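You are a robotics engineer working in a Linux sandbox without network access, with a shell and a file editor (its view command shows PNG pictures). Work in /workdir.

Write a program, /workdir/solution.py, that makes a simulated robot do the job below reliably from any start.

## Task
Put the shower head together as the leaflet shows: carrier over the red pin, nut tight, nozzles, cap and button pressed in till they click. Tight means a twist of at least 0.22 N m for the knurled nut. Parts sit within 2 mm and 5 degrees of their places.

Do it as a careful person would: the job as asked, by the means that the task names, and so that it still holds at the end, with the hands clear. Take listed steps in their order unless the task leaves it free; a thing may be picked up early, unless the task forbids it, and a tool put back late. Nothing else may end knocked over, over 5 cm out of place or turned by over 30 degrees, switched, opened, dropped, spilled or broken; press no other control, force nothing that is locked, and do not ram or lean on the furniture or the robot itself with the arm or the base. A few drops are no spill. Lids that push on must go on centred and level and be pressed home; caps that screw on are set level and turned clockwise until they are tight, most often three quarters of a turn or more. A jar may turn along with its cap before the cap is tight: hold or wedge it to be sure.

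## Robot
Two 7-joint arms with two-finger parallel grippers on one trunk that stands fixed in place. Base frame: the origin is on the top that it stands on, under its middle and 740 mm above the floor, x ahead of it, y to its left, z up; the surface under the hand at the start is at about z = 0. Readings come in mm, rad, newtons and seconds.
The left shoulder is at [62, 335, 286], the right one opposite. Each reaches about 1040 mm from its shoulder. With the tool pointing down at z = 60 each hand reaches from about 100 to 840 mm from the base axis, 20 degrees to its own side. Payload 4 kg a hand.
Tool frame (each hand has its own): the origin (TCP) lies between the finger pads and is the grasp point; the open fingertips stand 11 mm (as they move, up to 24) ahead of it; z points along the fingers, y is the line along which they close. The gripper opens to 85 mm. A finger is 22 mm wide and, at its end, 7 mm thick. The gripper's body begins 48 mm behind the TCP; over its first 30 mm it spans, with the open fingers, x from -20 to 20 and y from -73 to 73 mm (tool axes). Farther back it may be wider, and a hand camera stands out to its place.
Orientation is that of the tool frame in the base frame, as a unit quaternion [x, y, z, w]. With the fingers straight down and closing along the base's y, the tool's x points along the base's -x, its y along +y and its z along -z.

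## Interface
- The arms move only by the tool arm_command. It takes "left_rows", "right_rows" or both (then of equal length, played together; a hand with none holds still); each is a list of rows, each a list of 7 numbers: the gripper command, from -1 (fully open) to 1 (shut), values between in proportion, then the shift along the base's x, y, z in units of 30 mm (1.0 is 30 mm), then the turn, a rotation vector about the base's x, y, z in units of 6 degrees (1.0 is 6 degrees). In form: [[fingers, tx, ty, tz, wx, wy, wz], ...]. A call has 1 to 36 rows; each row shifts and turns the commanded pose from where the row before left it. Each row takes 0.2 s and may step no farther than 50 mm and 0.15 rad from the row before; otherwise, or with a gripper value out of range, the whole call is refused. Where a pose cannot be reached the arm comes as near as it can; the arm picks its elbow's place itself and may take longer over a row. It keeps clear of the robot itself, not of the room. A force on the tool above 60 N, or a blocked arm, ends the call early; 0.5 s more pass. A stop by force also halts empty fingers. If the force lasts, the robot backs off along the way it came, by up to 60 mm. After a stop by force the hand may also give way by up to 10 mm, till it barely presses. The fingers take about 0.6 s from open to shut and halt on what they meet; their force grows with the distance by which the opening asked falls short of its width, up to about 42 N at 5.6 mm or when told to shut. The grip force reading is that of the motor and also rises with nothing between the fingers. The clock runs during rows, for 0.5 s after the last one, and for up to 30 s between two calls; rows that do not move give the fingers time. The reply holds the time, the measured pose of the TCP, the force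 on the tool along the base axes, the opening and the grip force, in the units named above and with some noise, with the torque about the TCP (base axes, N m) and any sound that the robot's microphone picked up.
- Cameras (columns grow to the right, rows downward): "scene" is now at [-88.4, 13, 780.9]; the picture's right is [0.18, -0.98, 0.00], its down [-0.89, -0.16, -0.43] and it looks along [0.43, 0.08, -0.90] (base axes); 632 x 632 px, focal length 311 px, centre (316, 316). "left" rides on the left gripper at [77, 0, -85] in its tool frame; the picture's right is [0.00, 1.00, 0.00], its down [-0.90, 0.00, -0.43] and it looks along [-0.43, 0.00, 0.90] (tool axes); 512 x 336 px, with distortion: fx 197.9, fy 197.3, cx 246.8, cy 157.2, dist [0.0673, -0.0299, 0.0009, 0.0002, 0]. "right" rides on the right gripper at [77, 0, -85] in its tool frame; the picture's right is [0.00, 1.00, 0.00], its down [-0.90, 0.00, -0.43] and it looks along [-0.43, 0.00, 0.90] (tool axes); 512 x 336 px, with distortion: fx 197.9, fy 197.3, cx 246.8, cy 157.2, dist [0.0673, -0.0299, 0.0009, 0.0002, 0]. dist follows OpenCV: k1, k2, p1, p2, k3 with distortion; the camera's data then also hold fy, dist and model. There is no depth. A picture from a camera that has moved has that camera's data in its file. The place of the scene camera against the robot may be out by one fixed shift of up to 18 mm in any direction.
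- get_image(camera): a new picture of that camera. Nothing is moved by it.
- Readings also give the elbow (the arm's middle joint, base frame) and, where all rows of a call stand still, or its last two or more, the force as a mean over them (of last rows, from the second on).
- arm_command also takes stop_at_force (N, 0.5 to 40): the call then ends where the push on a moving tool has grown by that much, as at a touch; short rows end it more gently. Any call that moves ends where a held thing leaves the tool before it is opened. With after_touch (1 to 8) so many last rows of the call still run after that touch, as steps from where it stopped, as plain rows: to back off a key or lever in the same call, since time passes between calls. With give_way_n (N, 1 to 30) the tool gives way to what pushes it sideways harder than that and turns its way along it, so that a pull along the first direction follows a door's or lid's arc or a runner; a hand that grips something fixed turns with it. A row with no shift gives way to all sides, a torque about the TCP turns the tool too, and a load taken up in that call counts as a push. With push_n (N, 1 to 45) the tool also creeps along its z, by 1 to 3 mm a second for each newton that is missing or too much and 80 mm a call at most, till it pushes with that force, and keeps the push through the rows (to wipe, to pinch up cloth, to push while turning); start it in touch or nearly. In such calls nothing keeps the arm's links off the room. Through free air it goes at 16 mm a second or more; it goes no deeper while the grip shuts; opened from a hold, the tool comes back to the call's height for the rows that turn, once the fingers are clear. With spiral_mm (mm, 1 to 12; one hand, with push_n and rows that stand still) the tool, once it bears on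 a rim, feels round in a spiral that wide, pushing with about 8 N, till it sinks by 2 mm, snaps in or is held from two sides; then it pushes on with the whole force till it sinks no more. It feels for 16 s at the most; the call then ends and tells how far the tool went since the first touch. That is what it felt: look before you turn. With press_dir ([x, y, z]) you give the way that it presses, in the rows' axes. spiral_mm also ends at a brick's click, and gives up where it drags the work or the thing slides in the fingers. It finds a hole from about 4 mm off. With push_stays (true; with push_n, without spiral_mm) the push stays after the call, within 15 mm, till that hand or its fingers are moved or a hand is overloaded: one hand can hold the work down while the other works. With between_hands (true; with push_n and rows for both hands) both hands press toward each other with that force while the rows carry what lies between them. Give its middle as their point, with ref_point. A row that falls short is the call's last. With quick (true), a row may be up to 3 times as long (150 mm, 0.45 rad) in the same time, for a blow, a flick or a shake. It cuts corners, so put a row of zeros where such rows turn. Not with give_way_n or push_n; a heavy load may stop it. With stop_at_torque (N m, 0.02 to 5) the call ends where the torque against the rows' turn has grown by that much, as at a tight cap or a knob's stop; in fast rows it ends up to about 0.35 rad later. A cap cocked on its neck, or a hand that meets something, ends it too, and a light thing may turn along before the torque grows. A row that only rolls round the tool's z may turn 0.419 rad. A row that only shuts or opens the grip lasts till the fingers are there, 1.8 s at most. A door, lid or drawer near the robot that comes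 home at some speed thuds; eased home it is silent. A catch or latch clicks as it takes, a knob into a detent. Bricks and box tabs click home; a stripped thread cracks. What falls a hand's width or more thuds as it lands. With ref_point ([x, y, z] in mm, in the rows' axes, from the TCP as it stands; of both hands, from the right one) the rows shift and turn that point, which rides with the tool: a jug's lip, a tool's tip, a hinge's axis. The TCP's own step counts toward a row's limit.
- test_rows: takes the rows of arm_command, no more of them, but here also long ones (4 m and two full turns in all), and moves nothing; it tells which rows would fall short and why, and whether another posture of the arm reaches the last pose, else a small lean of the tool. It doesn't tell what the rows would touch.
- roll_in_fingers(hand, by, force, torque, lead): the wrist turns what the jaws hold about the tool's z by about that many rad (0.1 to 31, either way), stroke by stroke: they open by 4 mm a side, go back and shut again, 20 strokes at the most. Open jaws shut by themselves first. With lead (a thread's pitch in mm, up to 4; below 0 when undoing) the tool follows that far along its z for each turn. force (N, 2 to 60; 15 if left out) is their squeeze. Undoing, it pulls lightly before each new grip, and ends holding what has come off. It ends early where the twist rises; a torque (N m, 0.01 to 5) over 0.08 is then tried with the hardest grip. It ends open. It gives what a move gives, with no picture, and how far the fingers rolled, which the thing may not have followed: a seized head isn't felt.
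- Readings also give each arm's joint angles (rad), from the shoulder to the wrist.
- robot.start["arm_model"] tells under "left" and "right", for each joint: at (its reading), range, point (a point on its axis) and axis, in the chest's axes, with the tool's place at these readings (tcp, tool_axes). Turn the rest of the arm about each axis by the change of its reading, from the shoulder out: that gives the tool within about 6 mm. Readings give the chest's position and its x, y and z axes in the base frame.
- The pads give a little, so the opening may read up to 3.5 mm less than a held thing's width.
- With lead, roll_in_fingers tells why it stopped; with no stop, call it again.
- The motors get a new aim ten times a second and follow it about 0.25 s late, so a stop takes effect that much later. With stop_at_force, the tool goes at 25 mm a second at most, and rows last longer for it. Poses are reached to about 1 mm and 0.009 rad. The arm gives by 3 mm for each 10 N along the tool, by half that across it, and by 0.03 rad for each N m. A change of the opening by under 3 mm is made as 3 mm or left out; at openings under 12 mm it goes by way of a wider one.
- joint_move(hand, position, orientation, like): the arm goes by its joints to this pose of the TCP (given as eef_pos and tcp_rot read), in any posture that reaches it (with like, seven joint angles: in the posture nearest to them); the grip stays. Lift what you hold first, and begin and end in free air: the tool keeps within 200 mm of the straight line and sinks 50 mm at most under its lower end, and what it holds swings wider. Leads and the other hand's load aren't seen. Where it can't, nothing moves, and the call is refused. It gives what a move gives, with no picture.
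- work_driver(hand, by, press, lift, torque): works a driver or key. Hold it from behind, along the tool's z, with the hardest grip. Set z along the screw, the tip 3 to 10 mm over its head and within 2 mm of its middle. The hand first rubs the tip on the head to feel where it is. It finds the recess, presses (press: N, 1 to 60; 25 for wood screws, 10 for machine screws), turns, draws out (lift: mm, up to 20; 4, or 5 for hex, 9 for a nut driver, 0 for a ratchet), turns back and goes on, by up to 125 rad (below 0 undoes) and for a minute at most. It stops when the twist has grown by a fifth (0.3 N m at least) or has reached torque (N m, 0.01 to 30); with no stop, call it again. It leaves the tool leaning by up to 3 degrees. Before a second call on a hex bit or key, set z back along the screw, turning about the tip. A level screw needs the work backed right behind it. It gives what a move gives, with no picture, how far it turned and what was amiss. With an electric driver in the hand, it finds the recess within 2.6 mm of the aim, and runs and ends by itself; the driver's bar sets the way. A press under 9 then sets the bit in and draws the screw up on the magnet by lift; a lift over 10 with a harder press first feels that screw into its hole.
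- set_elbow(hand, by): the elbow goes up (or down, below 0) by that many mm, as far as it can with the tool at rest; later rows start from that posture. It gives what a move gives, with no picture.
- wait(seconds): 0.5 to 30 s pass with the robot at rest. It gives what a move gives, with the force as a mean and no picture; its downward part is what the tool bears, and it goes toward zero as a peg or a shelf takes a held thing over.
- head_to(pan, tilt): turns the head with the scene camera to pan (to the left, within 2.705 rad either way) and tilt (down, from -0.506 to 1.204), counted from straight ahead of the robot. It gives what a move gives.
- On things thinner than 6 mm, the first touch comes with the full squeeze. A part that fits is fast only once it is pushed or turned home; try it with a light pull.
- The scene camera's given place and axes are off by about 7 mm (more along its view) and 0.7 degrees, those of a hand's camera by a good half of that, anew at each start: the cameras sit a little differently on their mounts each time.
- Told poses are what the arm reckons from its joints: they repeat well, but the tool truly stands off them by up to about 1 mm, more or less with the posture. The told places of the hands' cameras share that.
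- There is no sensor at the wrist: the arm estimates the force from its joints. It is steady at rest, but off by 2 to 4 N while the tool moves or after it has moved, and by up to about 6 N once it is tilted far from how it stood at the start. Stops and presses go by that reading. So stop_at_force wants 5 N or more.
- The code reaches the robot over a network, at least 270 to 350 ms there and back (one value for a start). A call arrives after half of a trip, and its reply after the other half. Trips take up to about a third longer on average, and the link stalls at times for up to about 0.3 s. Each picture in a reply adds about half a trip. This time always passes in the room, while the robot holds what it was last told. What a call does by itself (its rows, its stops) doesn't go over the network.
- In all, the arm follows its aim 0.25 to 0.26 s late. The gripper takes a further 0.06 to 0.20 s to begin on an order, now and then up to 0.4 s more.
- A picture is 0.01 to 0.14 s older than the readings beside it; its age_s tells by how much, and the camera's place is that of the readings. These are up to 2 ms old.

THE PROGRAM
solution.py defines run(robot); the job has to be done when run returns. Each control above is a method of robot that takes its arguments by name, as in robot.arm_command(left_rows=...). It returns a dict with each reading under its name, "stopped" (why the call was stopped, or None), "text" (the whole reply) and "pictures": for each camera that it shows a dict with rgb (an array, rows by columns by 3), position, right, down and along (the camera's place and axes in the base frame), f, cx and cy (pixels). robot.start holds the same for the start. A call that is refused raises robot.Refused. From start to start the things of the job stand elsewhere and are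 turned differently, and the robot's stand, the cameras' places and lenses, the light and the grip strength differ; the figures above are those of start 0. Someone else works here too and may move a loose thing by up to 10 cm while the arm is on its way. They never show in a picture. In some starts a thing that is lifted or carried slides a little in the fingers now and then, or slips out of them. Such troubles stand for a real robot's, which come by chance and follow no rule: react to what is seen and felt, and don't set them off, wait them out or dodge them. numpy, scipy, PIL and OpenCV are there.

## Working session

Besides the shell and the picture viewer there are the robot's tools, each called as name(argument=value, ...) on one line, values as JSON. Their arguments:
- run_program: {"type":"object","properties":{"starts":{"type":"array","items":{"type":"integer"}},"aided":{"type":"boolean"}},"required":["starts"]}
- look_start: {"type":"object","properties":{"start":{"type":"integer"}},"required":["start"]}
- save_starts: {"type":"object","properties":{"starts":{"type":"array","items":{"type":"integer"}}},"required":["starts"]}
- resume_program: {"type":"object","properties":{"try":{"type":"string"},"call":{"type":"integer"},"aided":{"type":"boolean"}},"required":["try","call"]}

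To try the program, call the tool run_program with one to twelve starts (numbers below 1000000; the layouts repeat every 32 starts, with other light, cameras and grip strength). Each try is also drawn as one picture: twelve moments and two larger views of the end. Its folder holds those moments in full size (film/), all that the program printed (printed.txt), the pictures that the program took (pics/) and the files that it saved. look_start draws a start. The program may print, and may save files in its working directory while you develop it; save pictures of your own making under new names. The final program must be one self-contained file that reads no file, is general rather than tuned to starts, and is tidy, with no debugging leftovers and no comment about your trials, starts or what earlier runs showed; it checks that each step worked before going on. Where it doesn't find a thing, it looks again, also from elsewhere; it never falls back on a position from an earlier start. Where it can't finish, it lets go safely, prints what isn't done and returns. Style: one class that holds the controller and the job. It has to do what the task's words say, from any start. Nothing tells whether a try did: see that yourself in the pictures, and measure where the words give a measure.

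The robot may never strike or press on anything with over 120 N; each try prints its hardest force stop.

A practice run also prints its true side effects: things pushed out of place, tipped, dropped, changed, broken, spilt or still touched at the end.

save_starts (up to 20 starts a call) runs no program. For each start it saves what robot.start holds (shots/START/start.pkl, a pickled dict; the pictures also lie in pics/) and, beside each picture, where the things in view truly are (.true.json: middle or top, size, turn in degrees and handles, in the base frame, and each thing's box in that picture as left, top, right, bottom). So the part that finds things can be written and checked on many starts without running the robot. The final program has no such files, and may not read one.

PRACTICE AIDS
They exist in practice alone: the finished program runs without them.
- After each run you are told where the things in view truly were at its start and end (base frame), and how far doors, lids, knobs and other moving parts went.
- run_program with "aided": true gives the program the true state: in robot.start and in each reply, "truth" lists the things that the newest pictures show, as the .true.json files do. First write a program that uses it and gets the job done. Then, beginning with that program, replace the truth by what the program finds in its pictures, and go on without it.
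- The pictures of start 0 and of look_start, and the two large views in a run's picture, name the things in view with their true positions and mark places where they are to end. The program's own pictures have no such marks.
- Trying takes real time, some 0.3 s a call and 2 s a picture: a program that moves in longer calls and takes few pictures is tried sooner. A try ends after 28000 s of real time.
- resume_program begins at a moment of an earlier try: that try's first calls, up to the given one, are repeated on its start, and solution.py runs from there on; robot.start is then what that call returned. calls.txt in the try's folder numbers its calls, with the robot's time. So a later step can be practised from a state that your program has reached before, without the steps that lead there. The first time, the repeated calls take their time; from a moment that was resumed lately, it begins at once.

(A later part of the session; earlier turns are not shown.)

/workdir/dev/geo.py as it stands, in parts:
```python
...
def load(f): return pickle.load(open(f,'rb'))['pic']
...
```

View /workdir/v/a.png

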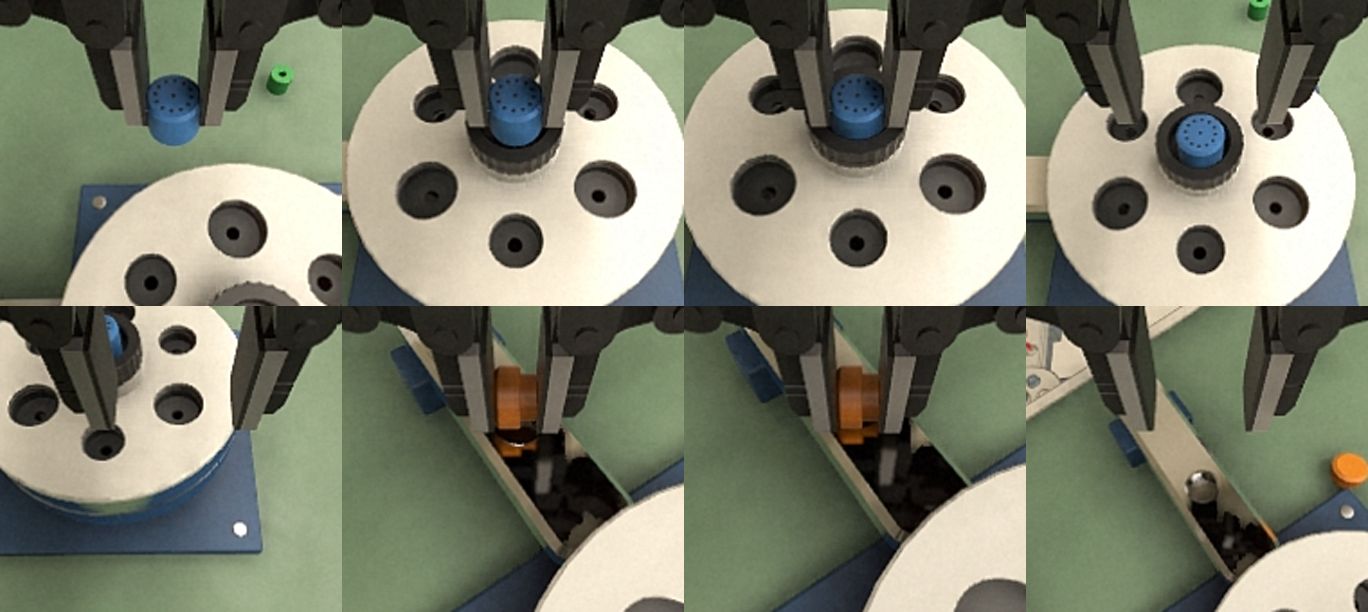

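```bash
cd /workdir; cat > dev/col.py <<'EOF'
import sys; sys.path.insert(0,'dev')
from geo import *
import collections
np.set_printoptions(suppress=True,precision=2)
S=collections.defaultdict(list); tabs=[]
for i in range(16):
    d=pickle.load(open(f'shots/{i}/start.pkl','rb'))
    for cam in ('scene','left','right'):
        pic=d['pictures'][cam]; im=cv2.GaussianBlur(pic['rgb'].astype(np.float32),(0,0),0.6)+8
        l=np.log(im); f=np.stack([l[...,1]-l[...,0],l[...,1]-l[...,2],l.mean(2)],-1)
        g=(f[...,0]>0.08)&(f[...,1]>0.1)&(im[...,1]>50); t=np.median(f[g],0); tabs.append(np.r_[t,np.std(f[g],0)])
        for th in json.load(open(f'shots/{i}/pics/000_{cam}.true.json'))['things']:
            x0,y0,x1,y1=th['box']
            if x0<2 or y0<2 or x1>im.shape[1]-3 or y1>im.shape[0]-3 or th['name'] in('leaflet',): continue
            p=(f[y0:y1+1,x0:x1+1]-t).reshape(-1,3); m=np.hypot(p[:,0],p[:,1]); 
            if len(p)<9: continue
            k=m>=np.percentile(m,85 if 'ring' in th['name'] else 65); S[th['name'],cam=='scene'].append(np.median(p[k],0))
tabs=np.array(tabs); print('table',np.percentile(tabs,[0,50,100],axis=0))
for k in sorted(S):
    a=np.array(S[k]); print(k,len(a),*np.percentile(a,[8,50,92],axis=0).T)
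EOF
python3 dev/col.py; python3 -c "
import cv2,glob
f=sorted(glob.glob('runs/011_start0/film/*'))[3]; im=cv2.imread(f); print(im.shape); cv2.imwrite('v/a.png',im)"
```

```text
(400, 640, 3)Traceback (most recent call last):
  File "/workdir/dev/col.py", line 13, in <module>
    x0,y0,x1,y1=th['box']
                ~~^^^^^^^
KeyError: 'box'
```

View /workdir/runs/011_start0/film.png

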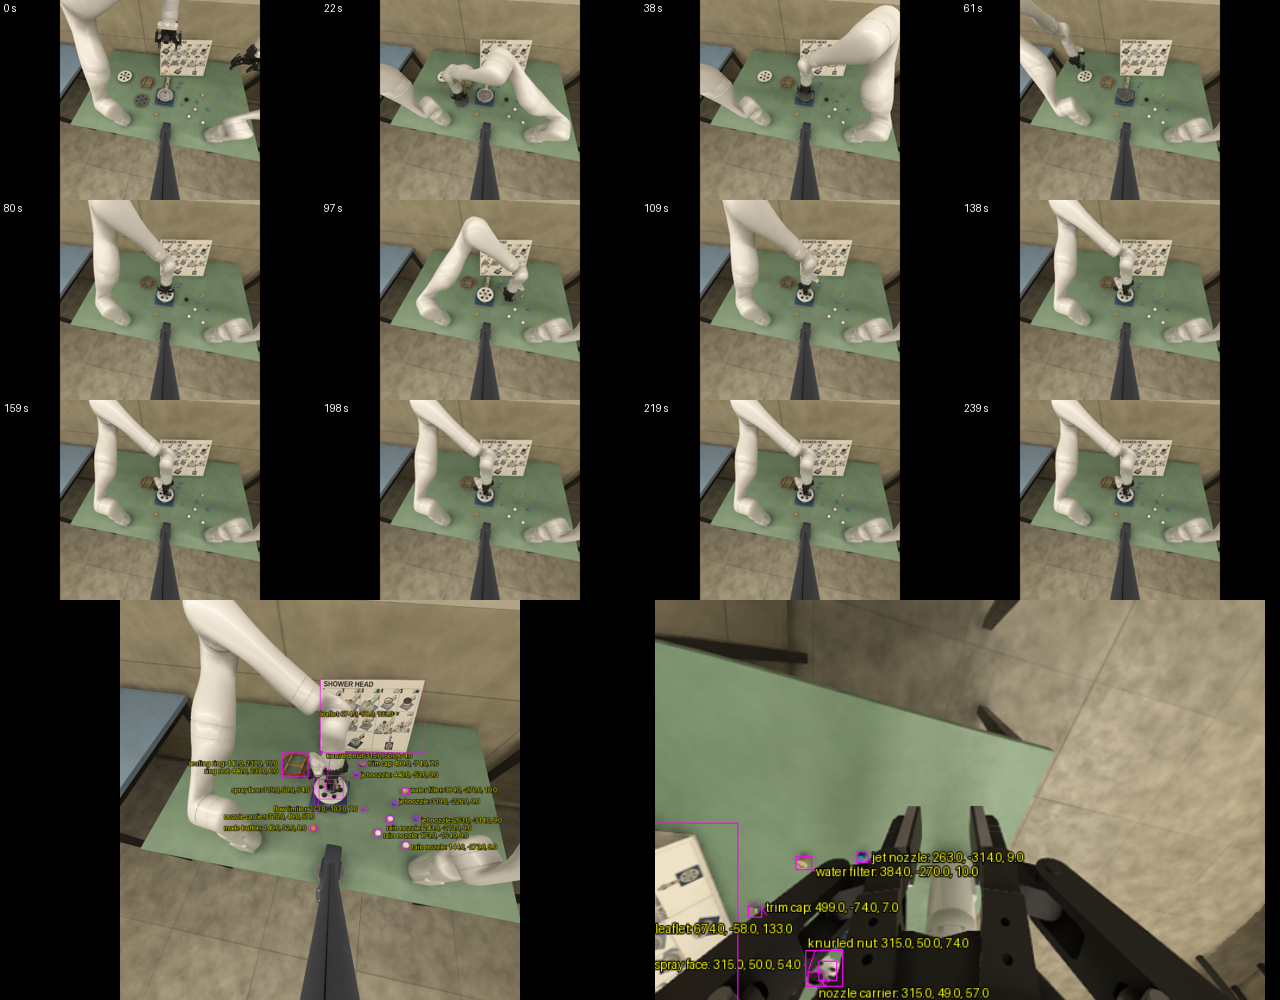

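```bash
cd /workdir; ls; ls dev runs shots; cat dev/geo.py; cat dev/base.py
```

```text
dev
pics
runs
shots
solution.py
start0
v
dev:
base.py
col.py
e0.npy
e_left.npy
e_right.npy
geo.py
kin_test.py
m1.py
m2.py
m3.py
show.sh

runs:
002_start0
003_start0
004_start0
005_start0
006_start0
007_start0
008_start0
009_start0
010_start0
011_start0
012_start0

shots:
0
1
10
11
12
13
14
15
2
3
4
5
6
7
8
9
import numpy as np, cv2, pickle, json
def project(pic, P):
    P=np.asarray(P,float); d=P-np.asarray(pic['position'])
    z=d@np.asarray(pic['along']); x=d@np.asarray(pic['right'])/z; y=d@np.asarray(pic['down'])/z
    if 'dist' in pic:
        k1,k2,p1,p2,k3=pic['dist']; r2=x*x+y*y; k=1+k1*r2+k2*r2*r2+k3*r2**3
        x,y=x*k+2*p1*x*y+p2*(r2+2*x*x), y*k+p1*(r2+2*y*y)+2*p2*x*y
    return np.stack([pic['cx']+pic['f']*x, pic['cy']+pic.get('fy',pic['f'])*y],-1)
def ray(pic, uv):
    uv=np.asarray(uv,float); x0=(uv[...,0]-pic['cx'])/pic['f']; y0=(uv[...,1]-pic['cy'])/pic.get('fy',pic['f'])
    x,y=x0,y0
    if 'dist' in pic:
        k1,k2,p1,p2,k3=pic['dist']
        for _ in range(12):
            r2=x*x+y*y; k=1+k1*r2+k2*r2*r2+k3*r2**3
            x,y=(x0-2*p1*x*y-p2*(r2+2*x*x))/k,(y0-p1*(r2+2*y*y)-2*p2*x*y)/k
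    return x[...,None]*np.asarray(pic['right'])+y[...,None]*np.asarray(pic['down'])+np.asarray(pic['along'])
def onplane(pic, uv, z):
    d=ray(pic,uv); p=np.asarray(pic['position']); return p+d*((z-p[2])/d[...,2])[...,None]
def tri(obs):
    A=np.zeros((3,3)); b=np.zeros(3)
    for pic,uv in obs:
        d=ray(pic,uv); d/=np.linalg.norm(d); M=np.eye(3)-np.outer(d,d); A+=M; b+=M@np.asarray(pic['position'])
    P=np.linalg.solve(A,b); return P,[np.round(project(p,P)-uv,1) for p,uv in obs]
def ortho(pic,c,z,half,res):
    g=np.arange(-half,half+1e-6,res)
    X,Y=np.meshgrid(c[0]-g,c[1]-g,indexing='ij')
    uv=project(pic,np.stack([X,Y,np.full_like(X,z)],-1)).astype(np.float32)
    return cv2.remap(pic['rgb'],uv[...,0],uv[...,1],cv2.INTER_CUBIC)
def load(f): return pickle.load(open(f,'rb'))['pic']
def save(f,rgb): cv2.imwrite(f,np.ascontiguousarray(rgb[...,::-1]))
def grid(ims,n):
    h=max(i.shape[0] for i in ims); w=max(i.shape[1] for i in ims)
    ims=[np.pad(i,((0,h-i.shape[0]),(0,w-i.shape[1]),(0,0))) for i in ims]
    while len(ims)%n: ims.append(np.zeros_like(ims[0]))
    return np.vstack([np.hstack(ims[i:i+n]) for i in range(0,len(ims),n)])
def up(im,k): return cv2.resize(np.ascontiguousarray(im),None,fx=k,fy=k,interpolation=cv2.INTER_CUBIC)
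from scipy.spatial.transform import Rotation as Rot
from scipy.optimize import least_squares
from scipy.ndimage import map_coordinates
def corr(pic,e):
    R=np.stack([pic['right'],pic['down'],pic['along']],1); q=dict(pic)
    q['position']=pic['position']+R@e[:3]; R=R@Rot.from_rotvec(np.array(e[3:6])/100).as_matrix()
    q['right'],q['down'],q['along']=R.T
    if len(e)>6: q['f']=pic['f']*(1+e[6]/100); q['fy']=pic['fy']*(1+e[6]/100)
    return q
def circ(c,r,z,n=48):
    a=np.arange(n)*2*np.pi/n
    return np.stack([c[0]+r*np.cos(a),c[1]+r*np.sin(a),z+0*a],1), np.stack([-np.sin(a),np.cos(a),0*a],1)
def line(a,b,n=20):
    a=np.array(a,float);b=np.array(b,float);t=np.linspace(.08,.92,n)[:,None]
    return a+(b-a)*t, np.tile((b-a)/np.linalg.norm(b-a),(n,1))
def find_edges(pic,P,T,reach,pol=0,ch=(1/3,1/3,1/3)):
    """normal = tangent x up (outward for ccw circles); pol=+1 brighter outward"""
    uv=project(pic,P); t=project(pic,P+0.1*T)-uv; t/=np.linalg.norm(t,axis=1)[:,None]
    n=np.stack([-t[:,1],t[:,0]],1); o=project(pic,P+0.1*np.cross(T,[0,0,1]))-uv
    n*=np.sign((n*o).sum(1))[:,None]
    s=np.arange(-reach-1,reach+1.01,0.25)
    G=np.sqrt(pic['rgb'].astype(np.float32)/255)**2
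    prof=0
    for k in (-1,0,1):
        xy=(uv[:,None]+s[None,:,None]*n[:,None]+k*t[:,None]).astype(np.float32)
        prof=prof+np.stack([map_coordinates(G[...,c],[xy[...,1],xy[...,0]],order=1,mode='nearest') for c in range(3)],-1)/3
    from scipy.ndimage import gaussian_filter1d
    d=gaussian_filter1d(prof,2.0,axis=1,order=1)*4
    g=np.linalg.norm(d,axis=2)/np.sqrt(3) if pol==0 else pol*(d@np.array(ch))
    g=g[:,3:-3]; s=s[3:-3]
    pk=np.zeros_like(g); pk[:,1:-1]=np.where((g[:,1:-1]>=g[:,:-2])&(g[:,1:-1]>g[:,2:]),g[:,1:-1],0)
    i=np.clip(np.argmax(pk*np.exp(-(s/reach)**2),1),1,len(s)-2); r=np.arange(len(i))
    a,b,c=g[r,i-1],g[r,i],g[r,i+1]; off=s[i]+0.25*np.clip(0.5*(a-c)/np.minimum(a-2*b+c,-1e-9),-1,1)
    H,W=G.shape[:2]
    ok=(pk[r,i]>0.015)&(uv[:,0]>3)&(uv[:,0]<W-4)&(uv[:,1]>3)&(uv[:,1]<H-4)
    return uv+off[:,None]*n,n,ok
def draw(pic,curves,k=3,box=None):
    im=up(pic['rgb'],k).copy()
    for P in curves:
        for u,v in (project(pic,P)+.5)*k-.5:
            if abs(u)<9999 and abs(v)<9999: cv2.circle(im,(int(round(u*16)),int(round(v*16))),12,(255,0,255),-1,cv2.LINE_AA,4)
    if box is not None: im=im[box[1]*k:box[3]*k,box[0]*k:box[2]*k]
    return im
import numpy as np, cv2, pickle, time
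from scipy.spatial.transform import Rotation as Rot
SH={'left':np.array([60,330,286.]),'right':np.array([60,-330,286.])}
def rz(a): return Rot.from_euler('z',a).as_matrix()
def ry(a): return Rot.from_euler('y',a).as_matrix()
def tool(yaw,tilt=0.0): return rz(yaw)@ry(-tilt)@np.diag([1.,-1,-1])
def ik(h,p,R):
    s=1 if h=='left' else -1
    w=np.array(p)-309.5*R[:,2]-SH[h]; d=np.linalg.norm(w); a=np.arctan2(w[1],w[0])
    q4=np.arccos(np.clip((d*d-420.8**2-314.3**2)/(2*420.8*314.3),-1,1))
    q2=np.arccos(w[2]/d)-np.arctan2(314.3*np.sin(q4),420.8+314.3*np.cos(q4))
    M=(rz(a)@ry(q2+q4)).T@R@np.diag([-1.,-1,1])
    q5,q6,q7=Rot.from_matrix(M).as_euler('ZYZ')
    if abs(q5)>np.pi/2: q5,q6,q7=q5-np.sign(q5)*np.pi,-q6,q7-np.sign(q7)*np.pi
    return np.array([-s*a,q2,0,q4,s*q5,q6,s*q7])
class X:
    def __init__(s, robot):
        s.r = robot; s.last = robot.start; s.g = {'left': -1, 'right': -1}; s.n = 0
    def pos(s, h): return np.array(s.last[h + '_eef_pos'])
    def rot(s, h): return Rot.from_quat(s.last[h + '_tcp_rot']).as_matrix()
    def rep(s,h,what):
        l=s.last
        extra=[x for x in l['text'].split('\n') if not x.startswith(('left_','right_','t:','chest','head pan','left joints','right joints'))]
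        print(what,h,'t',l['t'],'->', s.pos(h), l['stopped'], 'F',l[h+'_contact_force'],'w', l[h+'_gripper_width'],l[h+'_gripper_force'],'q',np.round(l[h+'_joint angles'],2),extra or '')
    def jm(s,h,p,R):
        try:
            s.last=s.r.joint_move(hand=h,position=[float(v) for v in p],orientation=[float(v) for v in Rot.from_matrix(R).as_quat()],like=[float(v) for v in ik(h,p,R)])
            s.rep(h,f'jm {np.round(p,1)} {ik(h,p,R).round(2)}')
        except s.r.Refused as e: print('refused',e)
    def move(s, h, p, R=None, g=None, step=40, hold=0, **kw):
        if g is not None: s.g[h] = g
        p0, R0 = s.pos(h), s.rot(h)
        if R is None: R = R0
        d = np.array(p) - p0; w = Rot.from_matrix(R @ R0.T).as_rotvec()
        n = max(1, int(np.ceil(max(np.linalg.norm(d) / step, np.linalg.norm(w) / 0.14))))
        rows = [[s.g[h], *(d / n / 30), *(w / n / np.radians(6))]] * n + [[s.g[h], 0,0,0,0,0,0]] * hold
        rows = [[float(v) for v in r] for r in rows]
        for i in range(0, len(rows), 36):
            s.last = s.r.arm_command(**{h + '_rows': rows[i:i + 36]}, **kw)
            if s.last['stopped']: break
        s.rep(h,f'mv {np.round(p,1)}')
        return s.last
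    def grip(s,h,w):
        s.g[h]=1-2*w/85
        s.last=s.r.arm_command(**{h+'_rows':[[s.g[h],0,0,0,0,0,0]]}); s.rep(h,f'!grip {w}')
    def snap(s, cam, name):
        r = s.r.get_image(camera=cam)
        p = r['pictures'][cam]
        pickle.dump(dict(pic=p, truth=r.get('truth'), rd={k:v for k,v in s.last.items() if k!='pictures'}), open(name + '.pkl', 'wb'))
        return p
def tip(w): return 11+np.sqrt(56.8**2-(w/2-5.5)**2)-43.1
class Y(X):
    def __init__(s,robot):
        super().__init__(robot); s.verbose=False; s.cmd={}; s.sync('left'); s.sync('right')
    def sync(s,h): s.cmd[h]=(s.pos(h),s.rot(h))
    def rep(s,h,what):
        l=s.last
        extra=[x[:200] for x in l['text'].split('\n') if not x.startswith(('left_','right_','t:','chest','head pan','left joints','right joints','stopped in','stops so'))]
        if what[0]=='!' or extra or l['stopped'] or s.verbose: print(what,h[0],'t',l['t'],'->', l[h+'_eef_pos'], (l['stopped'] or '')[:70], 'F',l[h+'_contact_force'],'T',l[h+'_wrist_torque'],'w', l[h+'_gripper_width'],l[h+'_gripper_force'],extra or '')
    def jm(s,h,p,R): super().jm(h,p,R); s.sync(h)
    def go(s,h,p,R=None,step=40,hold=0,w=None,**kw):
        if w is not None: s.g[h]=1-2*w/85
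        p=np.array(p,float); p0,R0=s.cmd[h]
        if R is None: R=R0
        d=p-p0; w=Rot.from_matrix(R@R0.T).as_rotvec()
        n = max(1, int(np.ceil(max(np.linalg.norm(d) / step, np.linalg.norm(w) / 0.14))))
        rows = [[s.g[h], *(d / n / 30), *(w / n / np.radians(6))]] * n + [[s.g[h], 0,0,0,0,0,0]] * hold
        rows = [[float(v) for v in r] for r in rows]
        s.cmd[h]=(p,R)
        for i in range(0, len(rows), 36):
            s.last = s.r.arm_command(**{h + '_rows': rows[i:i + 36]}, **kw)
            if s.last['stopped']: s.sync(h); break
        s.rep(h,f'go {np.round(p,1)}')
    def by(s,h,d,**kw): s.go(h,s.cmd[h][0]+d,**kw)
    def settle(s,h,p,n=3):
        for i in range(n):
            e=np.array(p)-s.pos(h)
            if np.abs(e).max()<0.15: break
            s.by(h,e)
    def pick(s,h,c,z,yaw,w,gw=0):
        R=tool(yaw); t=tip(w)
        s.go(h,[*c,125],R,w=w+14)
        s.go(h,[*c,z+t+15],R); s.go(h,[*c,z+t],R,step=10); s.settle(h,[*c,z+t],2)
        s.grip(h,gw)
        s.by(h,[0,0,10],step=10)
        s.go(h,[*c,125])
    def probe(s,h,c,z0,z1,yaw,w,name,dz=1.5,fmax=15):
        R=tool(yaw); t=tip(w)
        s.go(h,[*c,125],R); s.go(h,[*c,z0+t+5],R); s.go(h,[*c,z0+t],R,step=5); s.settle(h,[*c,z0+t]); s.snap(h,name+'_above')
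        z=z0; s.verbose=True; print(name)
        while z>z1:
            z-=dz; s.by(h,[0,0,-dz],hold=2); print('     tipz',round(s.pos(h)[2]-t,1))
            if s.last[h+'_contact_force'][2]>fmax: break
        s.snap(h,name+'_in'); s.verbose=False
    def leave(s,h,w,name):
        s.cmd[h][0][2]+=0
        s.go(h,[*s.cmd[h][0][:2],s.pos(h)[2]+0.3])
        s.grip(h,w); s.by(h,[0,0,25],step=10); s.snap(h,name+'_left'); s.go(h,[*s.cmd[h][0][:2],125])
        p=s.cmd[h][0]; s.go(h,p-60*s.cmd[h][1][:,0]); s.snap(h,name+'_top')
    def spiral(s,h,f,mm=3):
        s.last=s.r.arm_command(**{h+'_rows':[[s.g[h],0,0,0,0,0,0]]*2},push_n=f,spiral_mm=mm); s.sync(h); s.rep(h,'!spiral')
    def push(s,h,f,n=8):
        s.last=s.r.arm_command(**{h+'_rows':[[s.g[h],0,0,0,0,0,0]]*n},push_n=f); s.sync(h); s.rep(h,'!push')
    def elbow(s,h):
        s.last=s.r.set_elbow(hand=h,by=200); s.rep(h,'!elbow'); print(s.last[h+'_joint angles'])
    def above(s,h,c,z0,yaw,w):
        R=tool(yaw); t=tip(w)
        s.go(h,[*c,125],R); s.go(h,[*c,z0+t+5],R); s.go(h,[*c,z0+t],R,step=5); s.settle(h,[*c,z0+t]); s.rep(h,f'!above {c.round(1)}')
```

```bash
cd /workdir; cat dev/m2.py; cat dev/m3.py; cat dev/col.py; cat dev/show.sh; ls shots/0 shots/0/pics; cat shots/0/pics/000_scene.true.json | head -c 5000
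```

```text
import sys; sys.path.insert(0,'dev')
from geo import *
np.set_printoptions(suppress=True,precision=2)
h=sys.argv[1]
pics=[load(f'runs/004_start0/body{h}{k}.pkl') for k in range(10)]
if h=='right': pics+=[load(f'runs/004_start0/{n}.pkl') for n in ('handle0','handle1','handle2','side0')]
e0=np.load('dev/e0.npy') if h=='right' else np.zeros(6)
par=dict(x=313.4,y=50.4,yaw=0.3,rci=54,rco=58,zc=46,rin=11,xin=34,zin=25,pl=79,zp=6,sc=68,rsc=3.7,zsc=8,xb=119,rb=9,zb=38.5,rpo=8,zpo=46,rs=3.8,zs=72,xp=-49,rp=3,zpin=52,f=0)
for i in range(6): par[f'e{i}']=e0[i]
keys=list(par)
def model(p):
    c=[]
    c.append(('ci',*circ((0,0),p['rci'],p['zc'],72),1))
    c.append(('co',*circ((0,0),p['rco'],p['zc'],72),0))
    c.append(('in',*circ((p['xin'],0),p['rin'],p['zin'],24),1))
    c.append(('b',*circ((p['xb'],0),p['rb'],p['zb'],24),0))
    c.append(('po',*circ((0,0),p['rpo'],p['zpo'],16),0))
    c.append(('st',*circ((0,0),p['rs'],p['zs'],12),0))
    c.append(('pin',*circ((p['xp'],0),p['rp'],p['zpin'],12),0))
    k=[(1,1),(-1,1),(-1,-1),(1,-1)]
    for i in range(4):
        c.append(('sc',*circ(np.array(k[i])*p['sc'],p['rsc'],p['zsc'],12),-1))
        c.append(('pl',*line([*np.array(k[i])*p['pl'],p['zp']],[*np.array(k[(i+1)%4])*p['pl'],p['zp']],16),0))
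    R=Rot.from_euler('z',p['yaw'],degrees=True).as_matrix()
    return [(n,P@R.T+[p['x'],p['y'],0],T@R.T,pol) for n,P,T,pol in c]
def E(p): return np.array([p[f'e{i}'] for i in range(6)]+[p['f']])
x=np.array([par[k] for k in keys],float); xi=x.copy()
for reach in ((3,2,2,1.5,1.5) if h=='right' else (10,8,6,4,3,2,2,1.5)):
    p=dict(zip(keys,x)); M=model(p); obs=[]
    for pic in pics:
        q=corr(pic,E(p)); obs.append([find_edges(q,P,T,reach,pol) for n,P,T,pol in M])
    def res(x):
        p=dict(zip(keys,x)); M=model(p); r=[(x-xi)/np.array([10 if (reach<4 or k[0]=='e' or k in('x','y','yaw')) and k!='f' else .01 for k in keys])]
        P=np.concatenate([m[1] for m in M])
        for pic,ob in zip(pics,obs):
            uv,n,ok=[np.concatenate(a) for a in zip(*ob)]
            r.append((((project(corr(pic,E(p)),P)-uv)*n).sum(1))[ok])
        return np.concatenate(r)
    s=least_squares(res,x,loss='cauchy',f_scale=reach/5); x=s.x
    print(reach,np.median(np.abs(s.fun)),len(s.fun))
p=dict(zip(keys,x)); print({k:round(float(v),2) for k,v in p.items()})
np.save(f'dev/e_{h}.npy',E(p)[:6])
ims=[]
for i in (1,4,8,13 if h=='right' else 7):
    q=corr(pics[i],E(p)); u,v=project(q,[p['x'],p['y'],40]).astype(int)
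    ims.append(draw(q,[m[1] for m in model(p)],4,(max(u-95,0),max(v-80,0),u+95,v+70))[::-1,::-1])
save('v/a.png',grid(ims,2))
import sys; sys.path.insert(0,'dev')
from geo import *
np.set_printoptions(suppress=True,precision=2)
eL=np.load('dev/e_left.npy'); eR=np.load('dev/e_right.npy')
down=np.array([0,-0.43,0.903]) # tool z in camera axes
eL[:3]-=1.5*down; eR[:3]+=0.6*down
def fit(pics,par,model,fix=(),reaches=(4,3,2,2,1.5)):
    keys=list(par); x=np.array([par[k] for k in keys],float); xi=x.copy()
    def M(x):
        p=dict(zip(keys,x)); R=Rot.from_euler('z',p.get('yaw',0),degrees=True).as_matrix()
        return [(P@R.T+[p['x'],p['y'],0],T@R.T,pol) for (P,T),pol in model(p)]
    for it,reach in enumerate(reaches):
        m=M(x); obs=[[np.concatenate(a) for a in zip(*[find_edges(q,P,T,reach,pol) for P,T,pol in m])] for q in pics]
        def res(x):
            P=np.concatenate([a[0] for a in M(x)])
            return np.concatenate([(x-xi)/np.array([.01 if k in fix or (it==0 and k not in ('x','y','yaw')) else 10 for k in keys])]+[((project(q,P)-uv)*n).sum(1)[ok] for q,(uv,n,ok) in zip(pics,obs)])
        s=least_squares(res,x,loss='cauchy',f_scale=reach/5); x=s.x
    print(round(np.median(np.abs(s.fun)),2),{k:round(float(v),2) for k,v in zip(keys,x)})
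    return [a[0] for a in M(x)],dict(zip(keys,x))
def L(n,ks=(0,1,2),e=eL): return [corr(load(f'runs/003_start0/{n}{k}.pkl'),e) for k in ks]
def pol(r,a): return (r*np.cos(np.radians(a)),r*np.sin(np.radians(a)))
if __name__=='__main__':
  ims=[]
  def show(pics,out,half):
    c,p=out
    for q in pics[:2]:
        u,v=project(q,[p['x'],p['y'],15]).astype(int); ims.append(draw(q,c,3,(max(u-half,0),max(v-half,0),u+half,v+half-20))[::-1,::-1])
  P=L('ring'); show(P,fit(P,dict(x=440,y=237,ri=58.5,ro=64.5,z=18),lambda p:[(circ((0,0),p['ri'],p['z'],72),1),(circ((0,0),p['ro'],p['z'],72),0)]),100)
  ims.clear()
  P=L('car'); show(P,fit(P,dict(x=249,y=245,yaw=24,R=63.5,z=9,rp=42,r1=11.8,r2=9.8,rh=9,zh=21,rb=4.7,xp=49.5,rpin=4,a=30,zf=3,rf=2.5),
    lambda p:[(circ((0,0),p['R'],p['z'],72),1),(circ((0,0),p['rh'],p['zh'],20),0),(circ((0,0),p['rb'],p['zh'],12),1),(circ((-p['xp'],0),p['rpin'],p['z'],12),1)]+[(circ(pol(p['rp'],p['a']+60*i),p['r2' if i%2 else 'r1'],p['z'],24),1) for i in range(6)]+[(circ(pol(p['rp'],p['a']+60*i),p['rf'],p['zf'],8),0) for i in range(6)]),90)
  P=L('face'); show(P,fit(P,dict(x=470,y=471,yaw=218,R=69,z=20,rp=42,r1=12.5,r2=10.5,rh=17,zh=28,rb=10,a=30),
    lambda p:[(circ((0,0),p['R'],p['z'],72),-1),(circ((0,0),p['rh'],p['zh'],30),0),(circ((0,0),p['rb'],p['zh'],20),1)]+[(circ(pol(p['rp'],p['a']+60*i),p['r2' if i%2 else 'r1'],p['z'],24),1) for i in range(6)]),110)
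  save('v/a.png',grid(ims,2))
  for n,c,r,z,pl in [('filter',[384,-270],11,20,-1),('jet',[319,-226],9,17,0),('nut',[323,-137],18,12,0),('lim',[270,-103],7.5,14,0),('rain',[243,-210],11,17,-1),('cap',[499,-74],13,14,0)]:
    print(n,end=' '); fit(L(n,(0,1),eR),dict(x=c[0],y=c[1],r=r,z=z),lambda p:[(circ((0,0),p['r'],p['z'],40),pl)],reaches=(2,2,1.5))
  for n,c,r,z,pl in [('filter',[384,-270],8,20,1),('nut',[323,-137],12,12,1),('nut',[323,-137],4.3,5,-1)]:
    print(n,'in',end=' '); fit(L(n,(0,1),eR),dict(x=c[0],y=c[1],r=r,z=z),lambda p:[(circ((0,0),p['r'],p['z'],40),pl)],reaches=(2,2,1.5))
  fit(L('but'),dict(x=149,y=92,r=9,z=15,r2=10.5,z2=13),lambda p:[(circ((0,0),p['r'],p['z'],40),-1),(circ((0,0),p['r2'],p['z2'],40),0)],reaches=(2,2,1.5))
import sys; sys.path.insert(0,'dev')
from geo import *
import collections
np.set_printoptions(suppress=True,precision=2)
S=collections.defaultdict(list); tabs=[]
for i in range(16):
    d=pickle.load(open(f'shots/{i}/start.pkl','rb'))
    for cam in ('scene','left','right'):
        pic=d['pictures'][cam]; im=cv2.GaussianBlur(pic['rgb'].astype(np.float32),(0,0),0.6)+8
        l=np.log(im); f=np.stack([l[...,1]-l[...,0],l[...,1]-l[...,2],l.mean(2)],-1)
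        g=(f[...,0]>0.08)&(f[...,1]>0.1)&(im[...,1]>50); t=np.median(f[g],0); tabs.append(np.r_[t,np.std(f[g],0)])
        for th in json.load(open(f'shots/{i}/pics/000_{cam}.true.json'))['things']:
            x0,y0,x1,y1=th['box']
            if x0<2 or y0<2 or x1>im.shape[1]-3 or y1>im.shape[0]-3 or th['name'] in('leaflet',): continue
            p=(f[y0:y1+1,x0:x1+1]-t).reshape(-1,3); m=np.hypot(p[:,0],p[:,1]); 
            if len(p)<9: continue
            k=m>=np.percentile(m,85 if 'ring' in th['name'] else 65); S[th['name'],cam=='scene'].append(np.median(p[k],0))
tabs=np.array(tabs); print('table',np.percentile(tabs,[0,50,100],axis=0))
for k in sorted(S):
    a=np.array(S[k]); print(k,len(a),*np.percentile(a,[8,50,92],axis=0).T)
cat $1/printed.txt | sed -e 's/ T \[[^]]*\]//' -e 's/ [lr] t [0-9.]* -> />/' | tr -s ' ' | awk '/tipz/{printf " %s\n",$0; next}{printf "\n%s",$0}' | grep -v '^$'
shots/0:
pics
start.pkl

shots/0/pics:
000_left.json
000_left.png
000_left.true.json
000_right.json
000_right.png
000_right.true.json
000_scene.json
000_scene.png
000_scene.true.json
{"time_s": 0.0, "things": [{"name": "water filter", "centre": [384.0, -270.0, 10.0], "size": [22.0, 22.0, 20.0], "yaw": -49.0, "tilt": 0, "foot_top_z": [0.0, 20.0], "box": [445, 297, 455, 307]}, {"name": "flow limiter", "centre": [270.0, -103.0, 7.0], "size": [15.0, 15.0, 14.0], "yaw": 26.0, "tilt": 0, "foot_top_z": [0.0, 14.0], "box": [382, 327, 389, 334]}, {"name": "sealing ring", "centre": [440.0, 237.0, 15.0], "size": [129.0, 129.0, 6.0], "yaw": -98.0, "tilt": 0, "foot_top_z": [12.0, 18.0], "box": [255, 242, 298, 278]}, {"name": "nozzle carrier", "centre": [249.0, 245.0, 11.0], "size": [127.0, 127.0, 21.0], "yaw": -66.0, "tilt": 0, "foot_top_z": [0.0, 21.0], "box": [234, 296, 281, 339]}, {"name":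 "spray face", "centre": [470.0, 471.0, 14.0], "size": [138.0, 138.0, 28.0], "yaw": 128.0, "tilt": 0, "foot_top_z": [0.0, 28.0], "box": [182, 223, 229, 262]}, {"name": "rain nozzle", "centre": [243.0, -210.0, 9.0], "size": [22.0, 22.0, 17.0], "yaw": -140.0, "tilt": 0, "foot_top_z": [0.0, 17.0], "box": [421, 341, 432, 351]}, {"name": "jet nozzle", "centre": [319.0, -226.0, 9.0], "size": [18.0, 18.0, 17.0], "yaw": -35.0, "tilt": 0, "foot_top_z": [0.0, 17.0], "box": [429, 317, 437, 325]}, {"name": "rain nozzle", "centre": [173.0, -164.0, 9.0], "size": [22.0, 22.0, 17.0], "yaw": -17.0, "tilt": 0, "foot_top_z": [0.0, 17.0], "box": [402, 364, 412, 374]}, {"name": "jet nozzle", "centre": [440.0, -53.0, 9.0], "size": [18.0, 18.0, 17.0], "yaw": 141.0, "tilt": 0, "foot_top_z": [0.0, 17.0], "box": [370, 270, 377, 278]}, {"name": "rain nozzle", "centre": [144.0, -272.0, 9.0], "size": [22.0, 22.0, 17.0], "yaw": -161.0, "tilt": 0, "foot_top_z": [0.0, 17.0], "box": [445, 382, 457, 393]}, {"name": "jet nozzle", "centre": [263.0, -314.0, 9.0], "size": [18.0, 18.0, 17.0], "yaw": -26.0, "tilt": 0, "foot_top_z": [0.0, 17.0], "box": [463, 341, 472, 350]}, {"name": "knurled nut", "centre": [323.0, -137.0, 6.0], "size": [36.0, 36.0, 12.0], "yaw": -74.0, "tilt": 0, "foot_top_z": [0.0, 12.0], "box": [393, 308, 407, 322]}, {"name": "trim cap", "centre": [499.0, -74.0, 7.0], "size": [30.0, 30.0, 14.0], "yaw": 164.0, "tilt": 0, "foot_top_z": [0.0, 14.0], "box": [377, 254, 388, 264]}, {"name": "mode button", "centre": [149.0, 92.0, 8.0], "size": [21.0, 21.0, 15.0], "yaw": 76.0, "tilt": 0, "foot_top_z": [0.0, 15.0], "box": [301, 356, 310, 365]}, {"name": "leaflet", "centre": [674.0, -58.0, 133.0], "size": [420.0, 193.0, 265.0], "yaw": -82.0, "tilt": 0, "foot_top_z": [0.0, 265.0], "box": [316, 126, 482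, 241]}, {"name": "ring rest", "centre": [440.0, 237.0, 6.0], "size": [80.0, 130.0, 12.0], "yaw": -98.0, "tilt": 0, "foot_top_z": [0.0, 12.0], "box": [256, 240, 297, 283]}]}
```

View /workdir/start0/pics/000_scene.png

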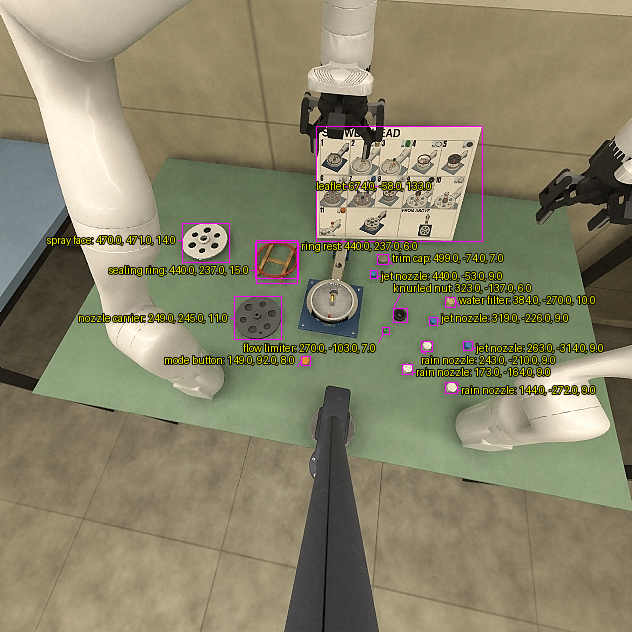

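```bash
cd /workdir; sed -i "s/x0,y0,x1,y1=th\['box'\]/x0,y0,x1,y1=th.get('box',(0,0,0,0))/" dev/col.py; python3 dev/col.py; python3 - <<'E'
import json
for i in range(16):
    T=json.load(open(f'/workdir/shots/{i}/pics/000_scene.true.json'))['things']
    print(i,len(T),sorted(set(t['name'] for t in T)-{'water filter','flow limiter','sealing ring','nozzle carrier','spray face','rain nozzle','jet nozzle','knurled nut','trim cap','mode button','leaflet','ring rest'}),[t['name'] for t in T if 'box' not in t])
E
```

```text
table [[0.11 0.15 4.55 0.01 0.02 0.11]
 [0.16 0.21 4.75 0.02 0.02 0.13]
 [0.21 0.27 5.03 0.03 0.03 0.18]]
('flow limiter', False) 22 [0.29 0.46 0.52] [0.25 0.34 0.4 ] [-0.54 -0.32 -0.18]
('flow limiter', True) 5 [0.39 0.44 0.46] [0.28 0.32 0.34] [-0.34 -0.29 -0.19]
('jet nozzle', False) 56 [0.22 0.28 0.33] [-0.54 -0.51 -0.46] [-0.27 -0.    0.1 ]
('jet nozzle', True) 38 [0.22 0.28 0.32] [-0.53 -0.5  -0.46] [-0.11 -0.02  0.04]
('knurled nut', False) 20 [-0.17 -0.17 -0.16] [-0.18 -0.14 -0.13] [-1.05 -0.66 -0.43]
('knurled nut', True) 16 [-0.16 -0.14 -0.13] [-0.13 -0.11 -0.1 ] [-1.06 -0.97 -0.5 ]
('mode button', False) 23 [-0.65 -0.61 -0.56] [0.38 0.54 0.67] [-0.09 -0.02  0.15]
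('mode button', True) 13 [-0.61 -0.59 -0.5 ] [0.23 0.49 0.57] [-0.07  0.01  0.12]
('nozzle carrier', False) 10 [-0.17 -0.15 -0.14] [-0.18 -0.17 -0.13] [-0.47 -0.2  -0.15]
('nozzle carrier', True) 16 [-0.16 -0.16 -0.15] [-0.19 -0.18 -0.17] [-0.3  -0.21 -0.1 ]
('rain nozzle', False) 44 [-0.19 -0.17 -0.13] [-0.15 -0.13 -0.12] [0.51 0.58 0.65]
('rain nozzle', True) 48 [-0.18 -0.18 -0.15] [-0.15 -0.13 -0.11] [0.52 0.63 0.66]
('ring rest', False) 16 [-0.87 -0.78 -0.72] [-0.01 -0.    0.01] [-0.43 -0.32 -0.27]
('ring rest', True) 12 [-0.74 -0.67 -0.63] [0.02 0.04 0.06] [-0.44 -0.41 -0.36]
('sealing ring', False) 24 [-0.88 -0.78 -0.66] [-0.02 -0.    0.04] [-0.56 -0.36 -0.28]
('sealing ring', True) 16 [-0.75 -0.66 -0.61] [0.02 0.04 0.13] [-0.57 -0.42 -0.37]
('spray face', False) 15 [-0.18 -0.18 -0.16] [-0.15 -0.14 -0.13] [0.47 0.51 0.55]
('spray face', True) 16 [-0.19 -0.18 -0.17] [-0.15 -0.14 -0.13] [0.47 0.54 0.58]
('trim cap', False) 25 [-0.22 -0.21 -0.17] [-0.07 -0.03  0.01] [-0.5  -0.36  0.13]
('trim cap', True) 16 [-0.21 -0.2  -0.15] [-0.09 -0.06 -0.01] [-0.54  0.11  0.17]
('water filter', False) 27 [-0.27 -0.26 -0.24] [0.1  0.11 0.14] [-0.05  0.12  0.22]
('water filter', True) 16 [-0.26 -0.25 -0.22] [0.08 0.1  0.13] [0.05 0.21 0.32]
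0 16 [] []
1 15 [] ['flow limiter', 'mode button']
2 15 [] ['jet nozzle']
3 16 [] ['flow limiter']
4 16 [] []
5 15 [] ['flow limiter', 'jet nozzle', 'jet nozzle', 'jet nozzle', 'mode button']
6 16 [] ['flow limiter']
7 16 [] ['flow limiter', 'jet nozzle']
8 15 [] ['flow limiter', 'jet nozzle', 'jet nozzle']
9 16 [] []
10 16 [] []
11 16 [] []
12 16 [] ['flow limiter', 'jet nozzle', 'jet nozzle', 'mode button']
13 16 [] ['flow limiter']
14 16 [] ['flow limiter', 'jet nozzle']
15 15 [] ['flow limiter']
```

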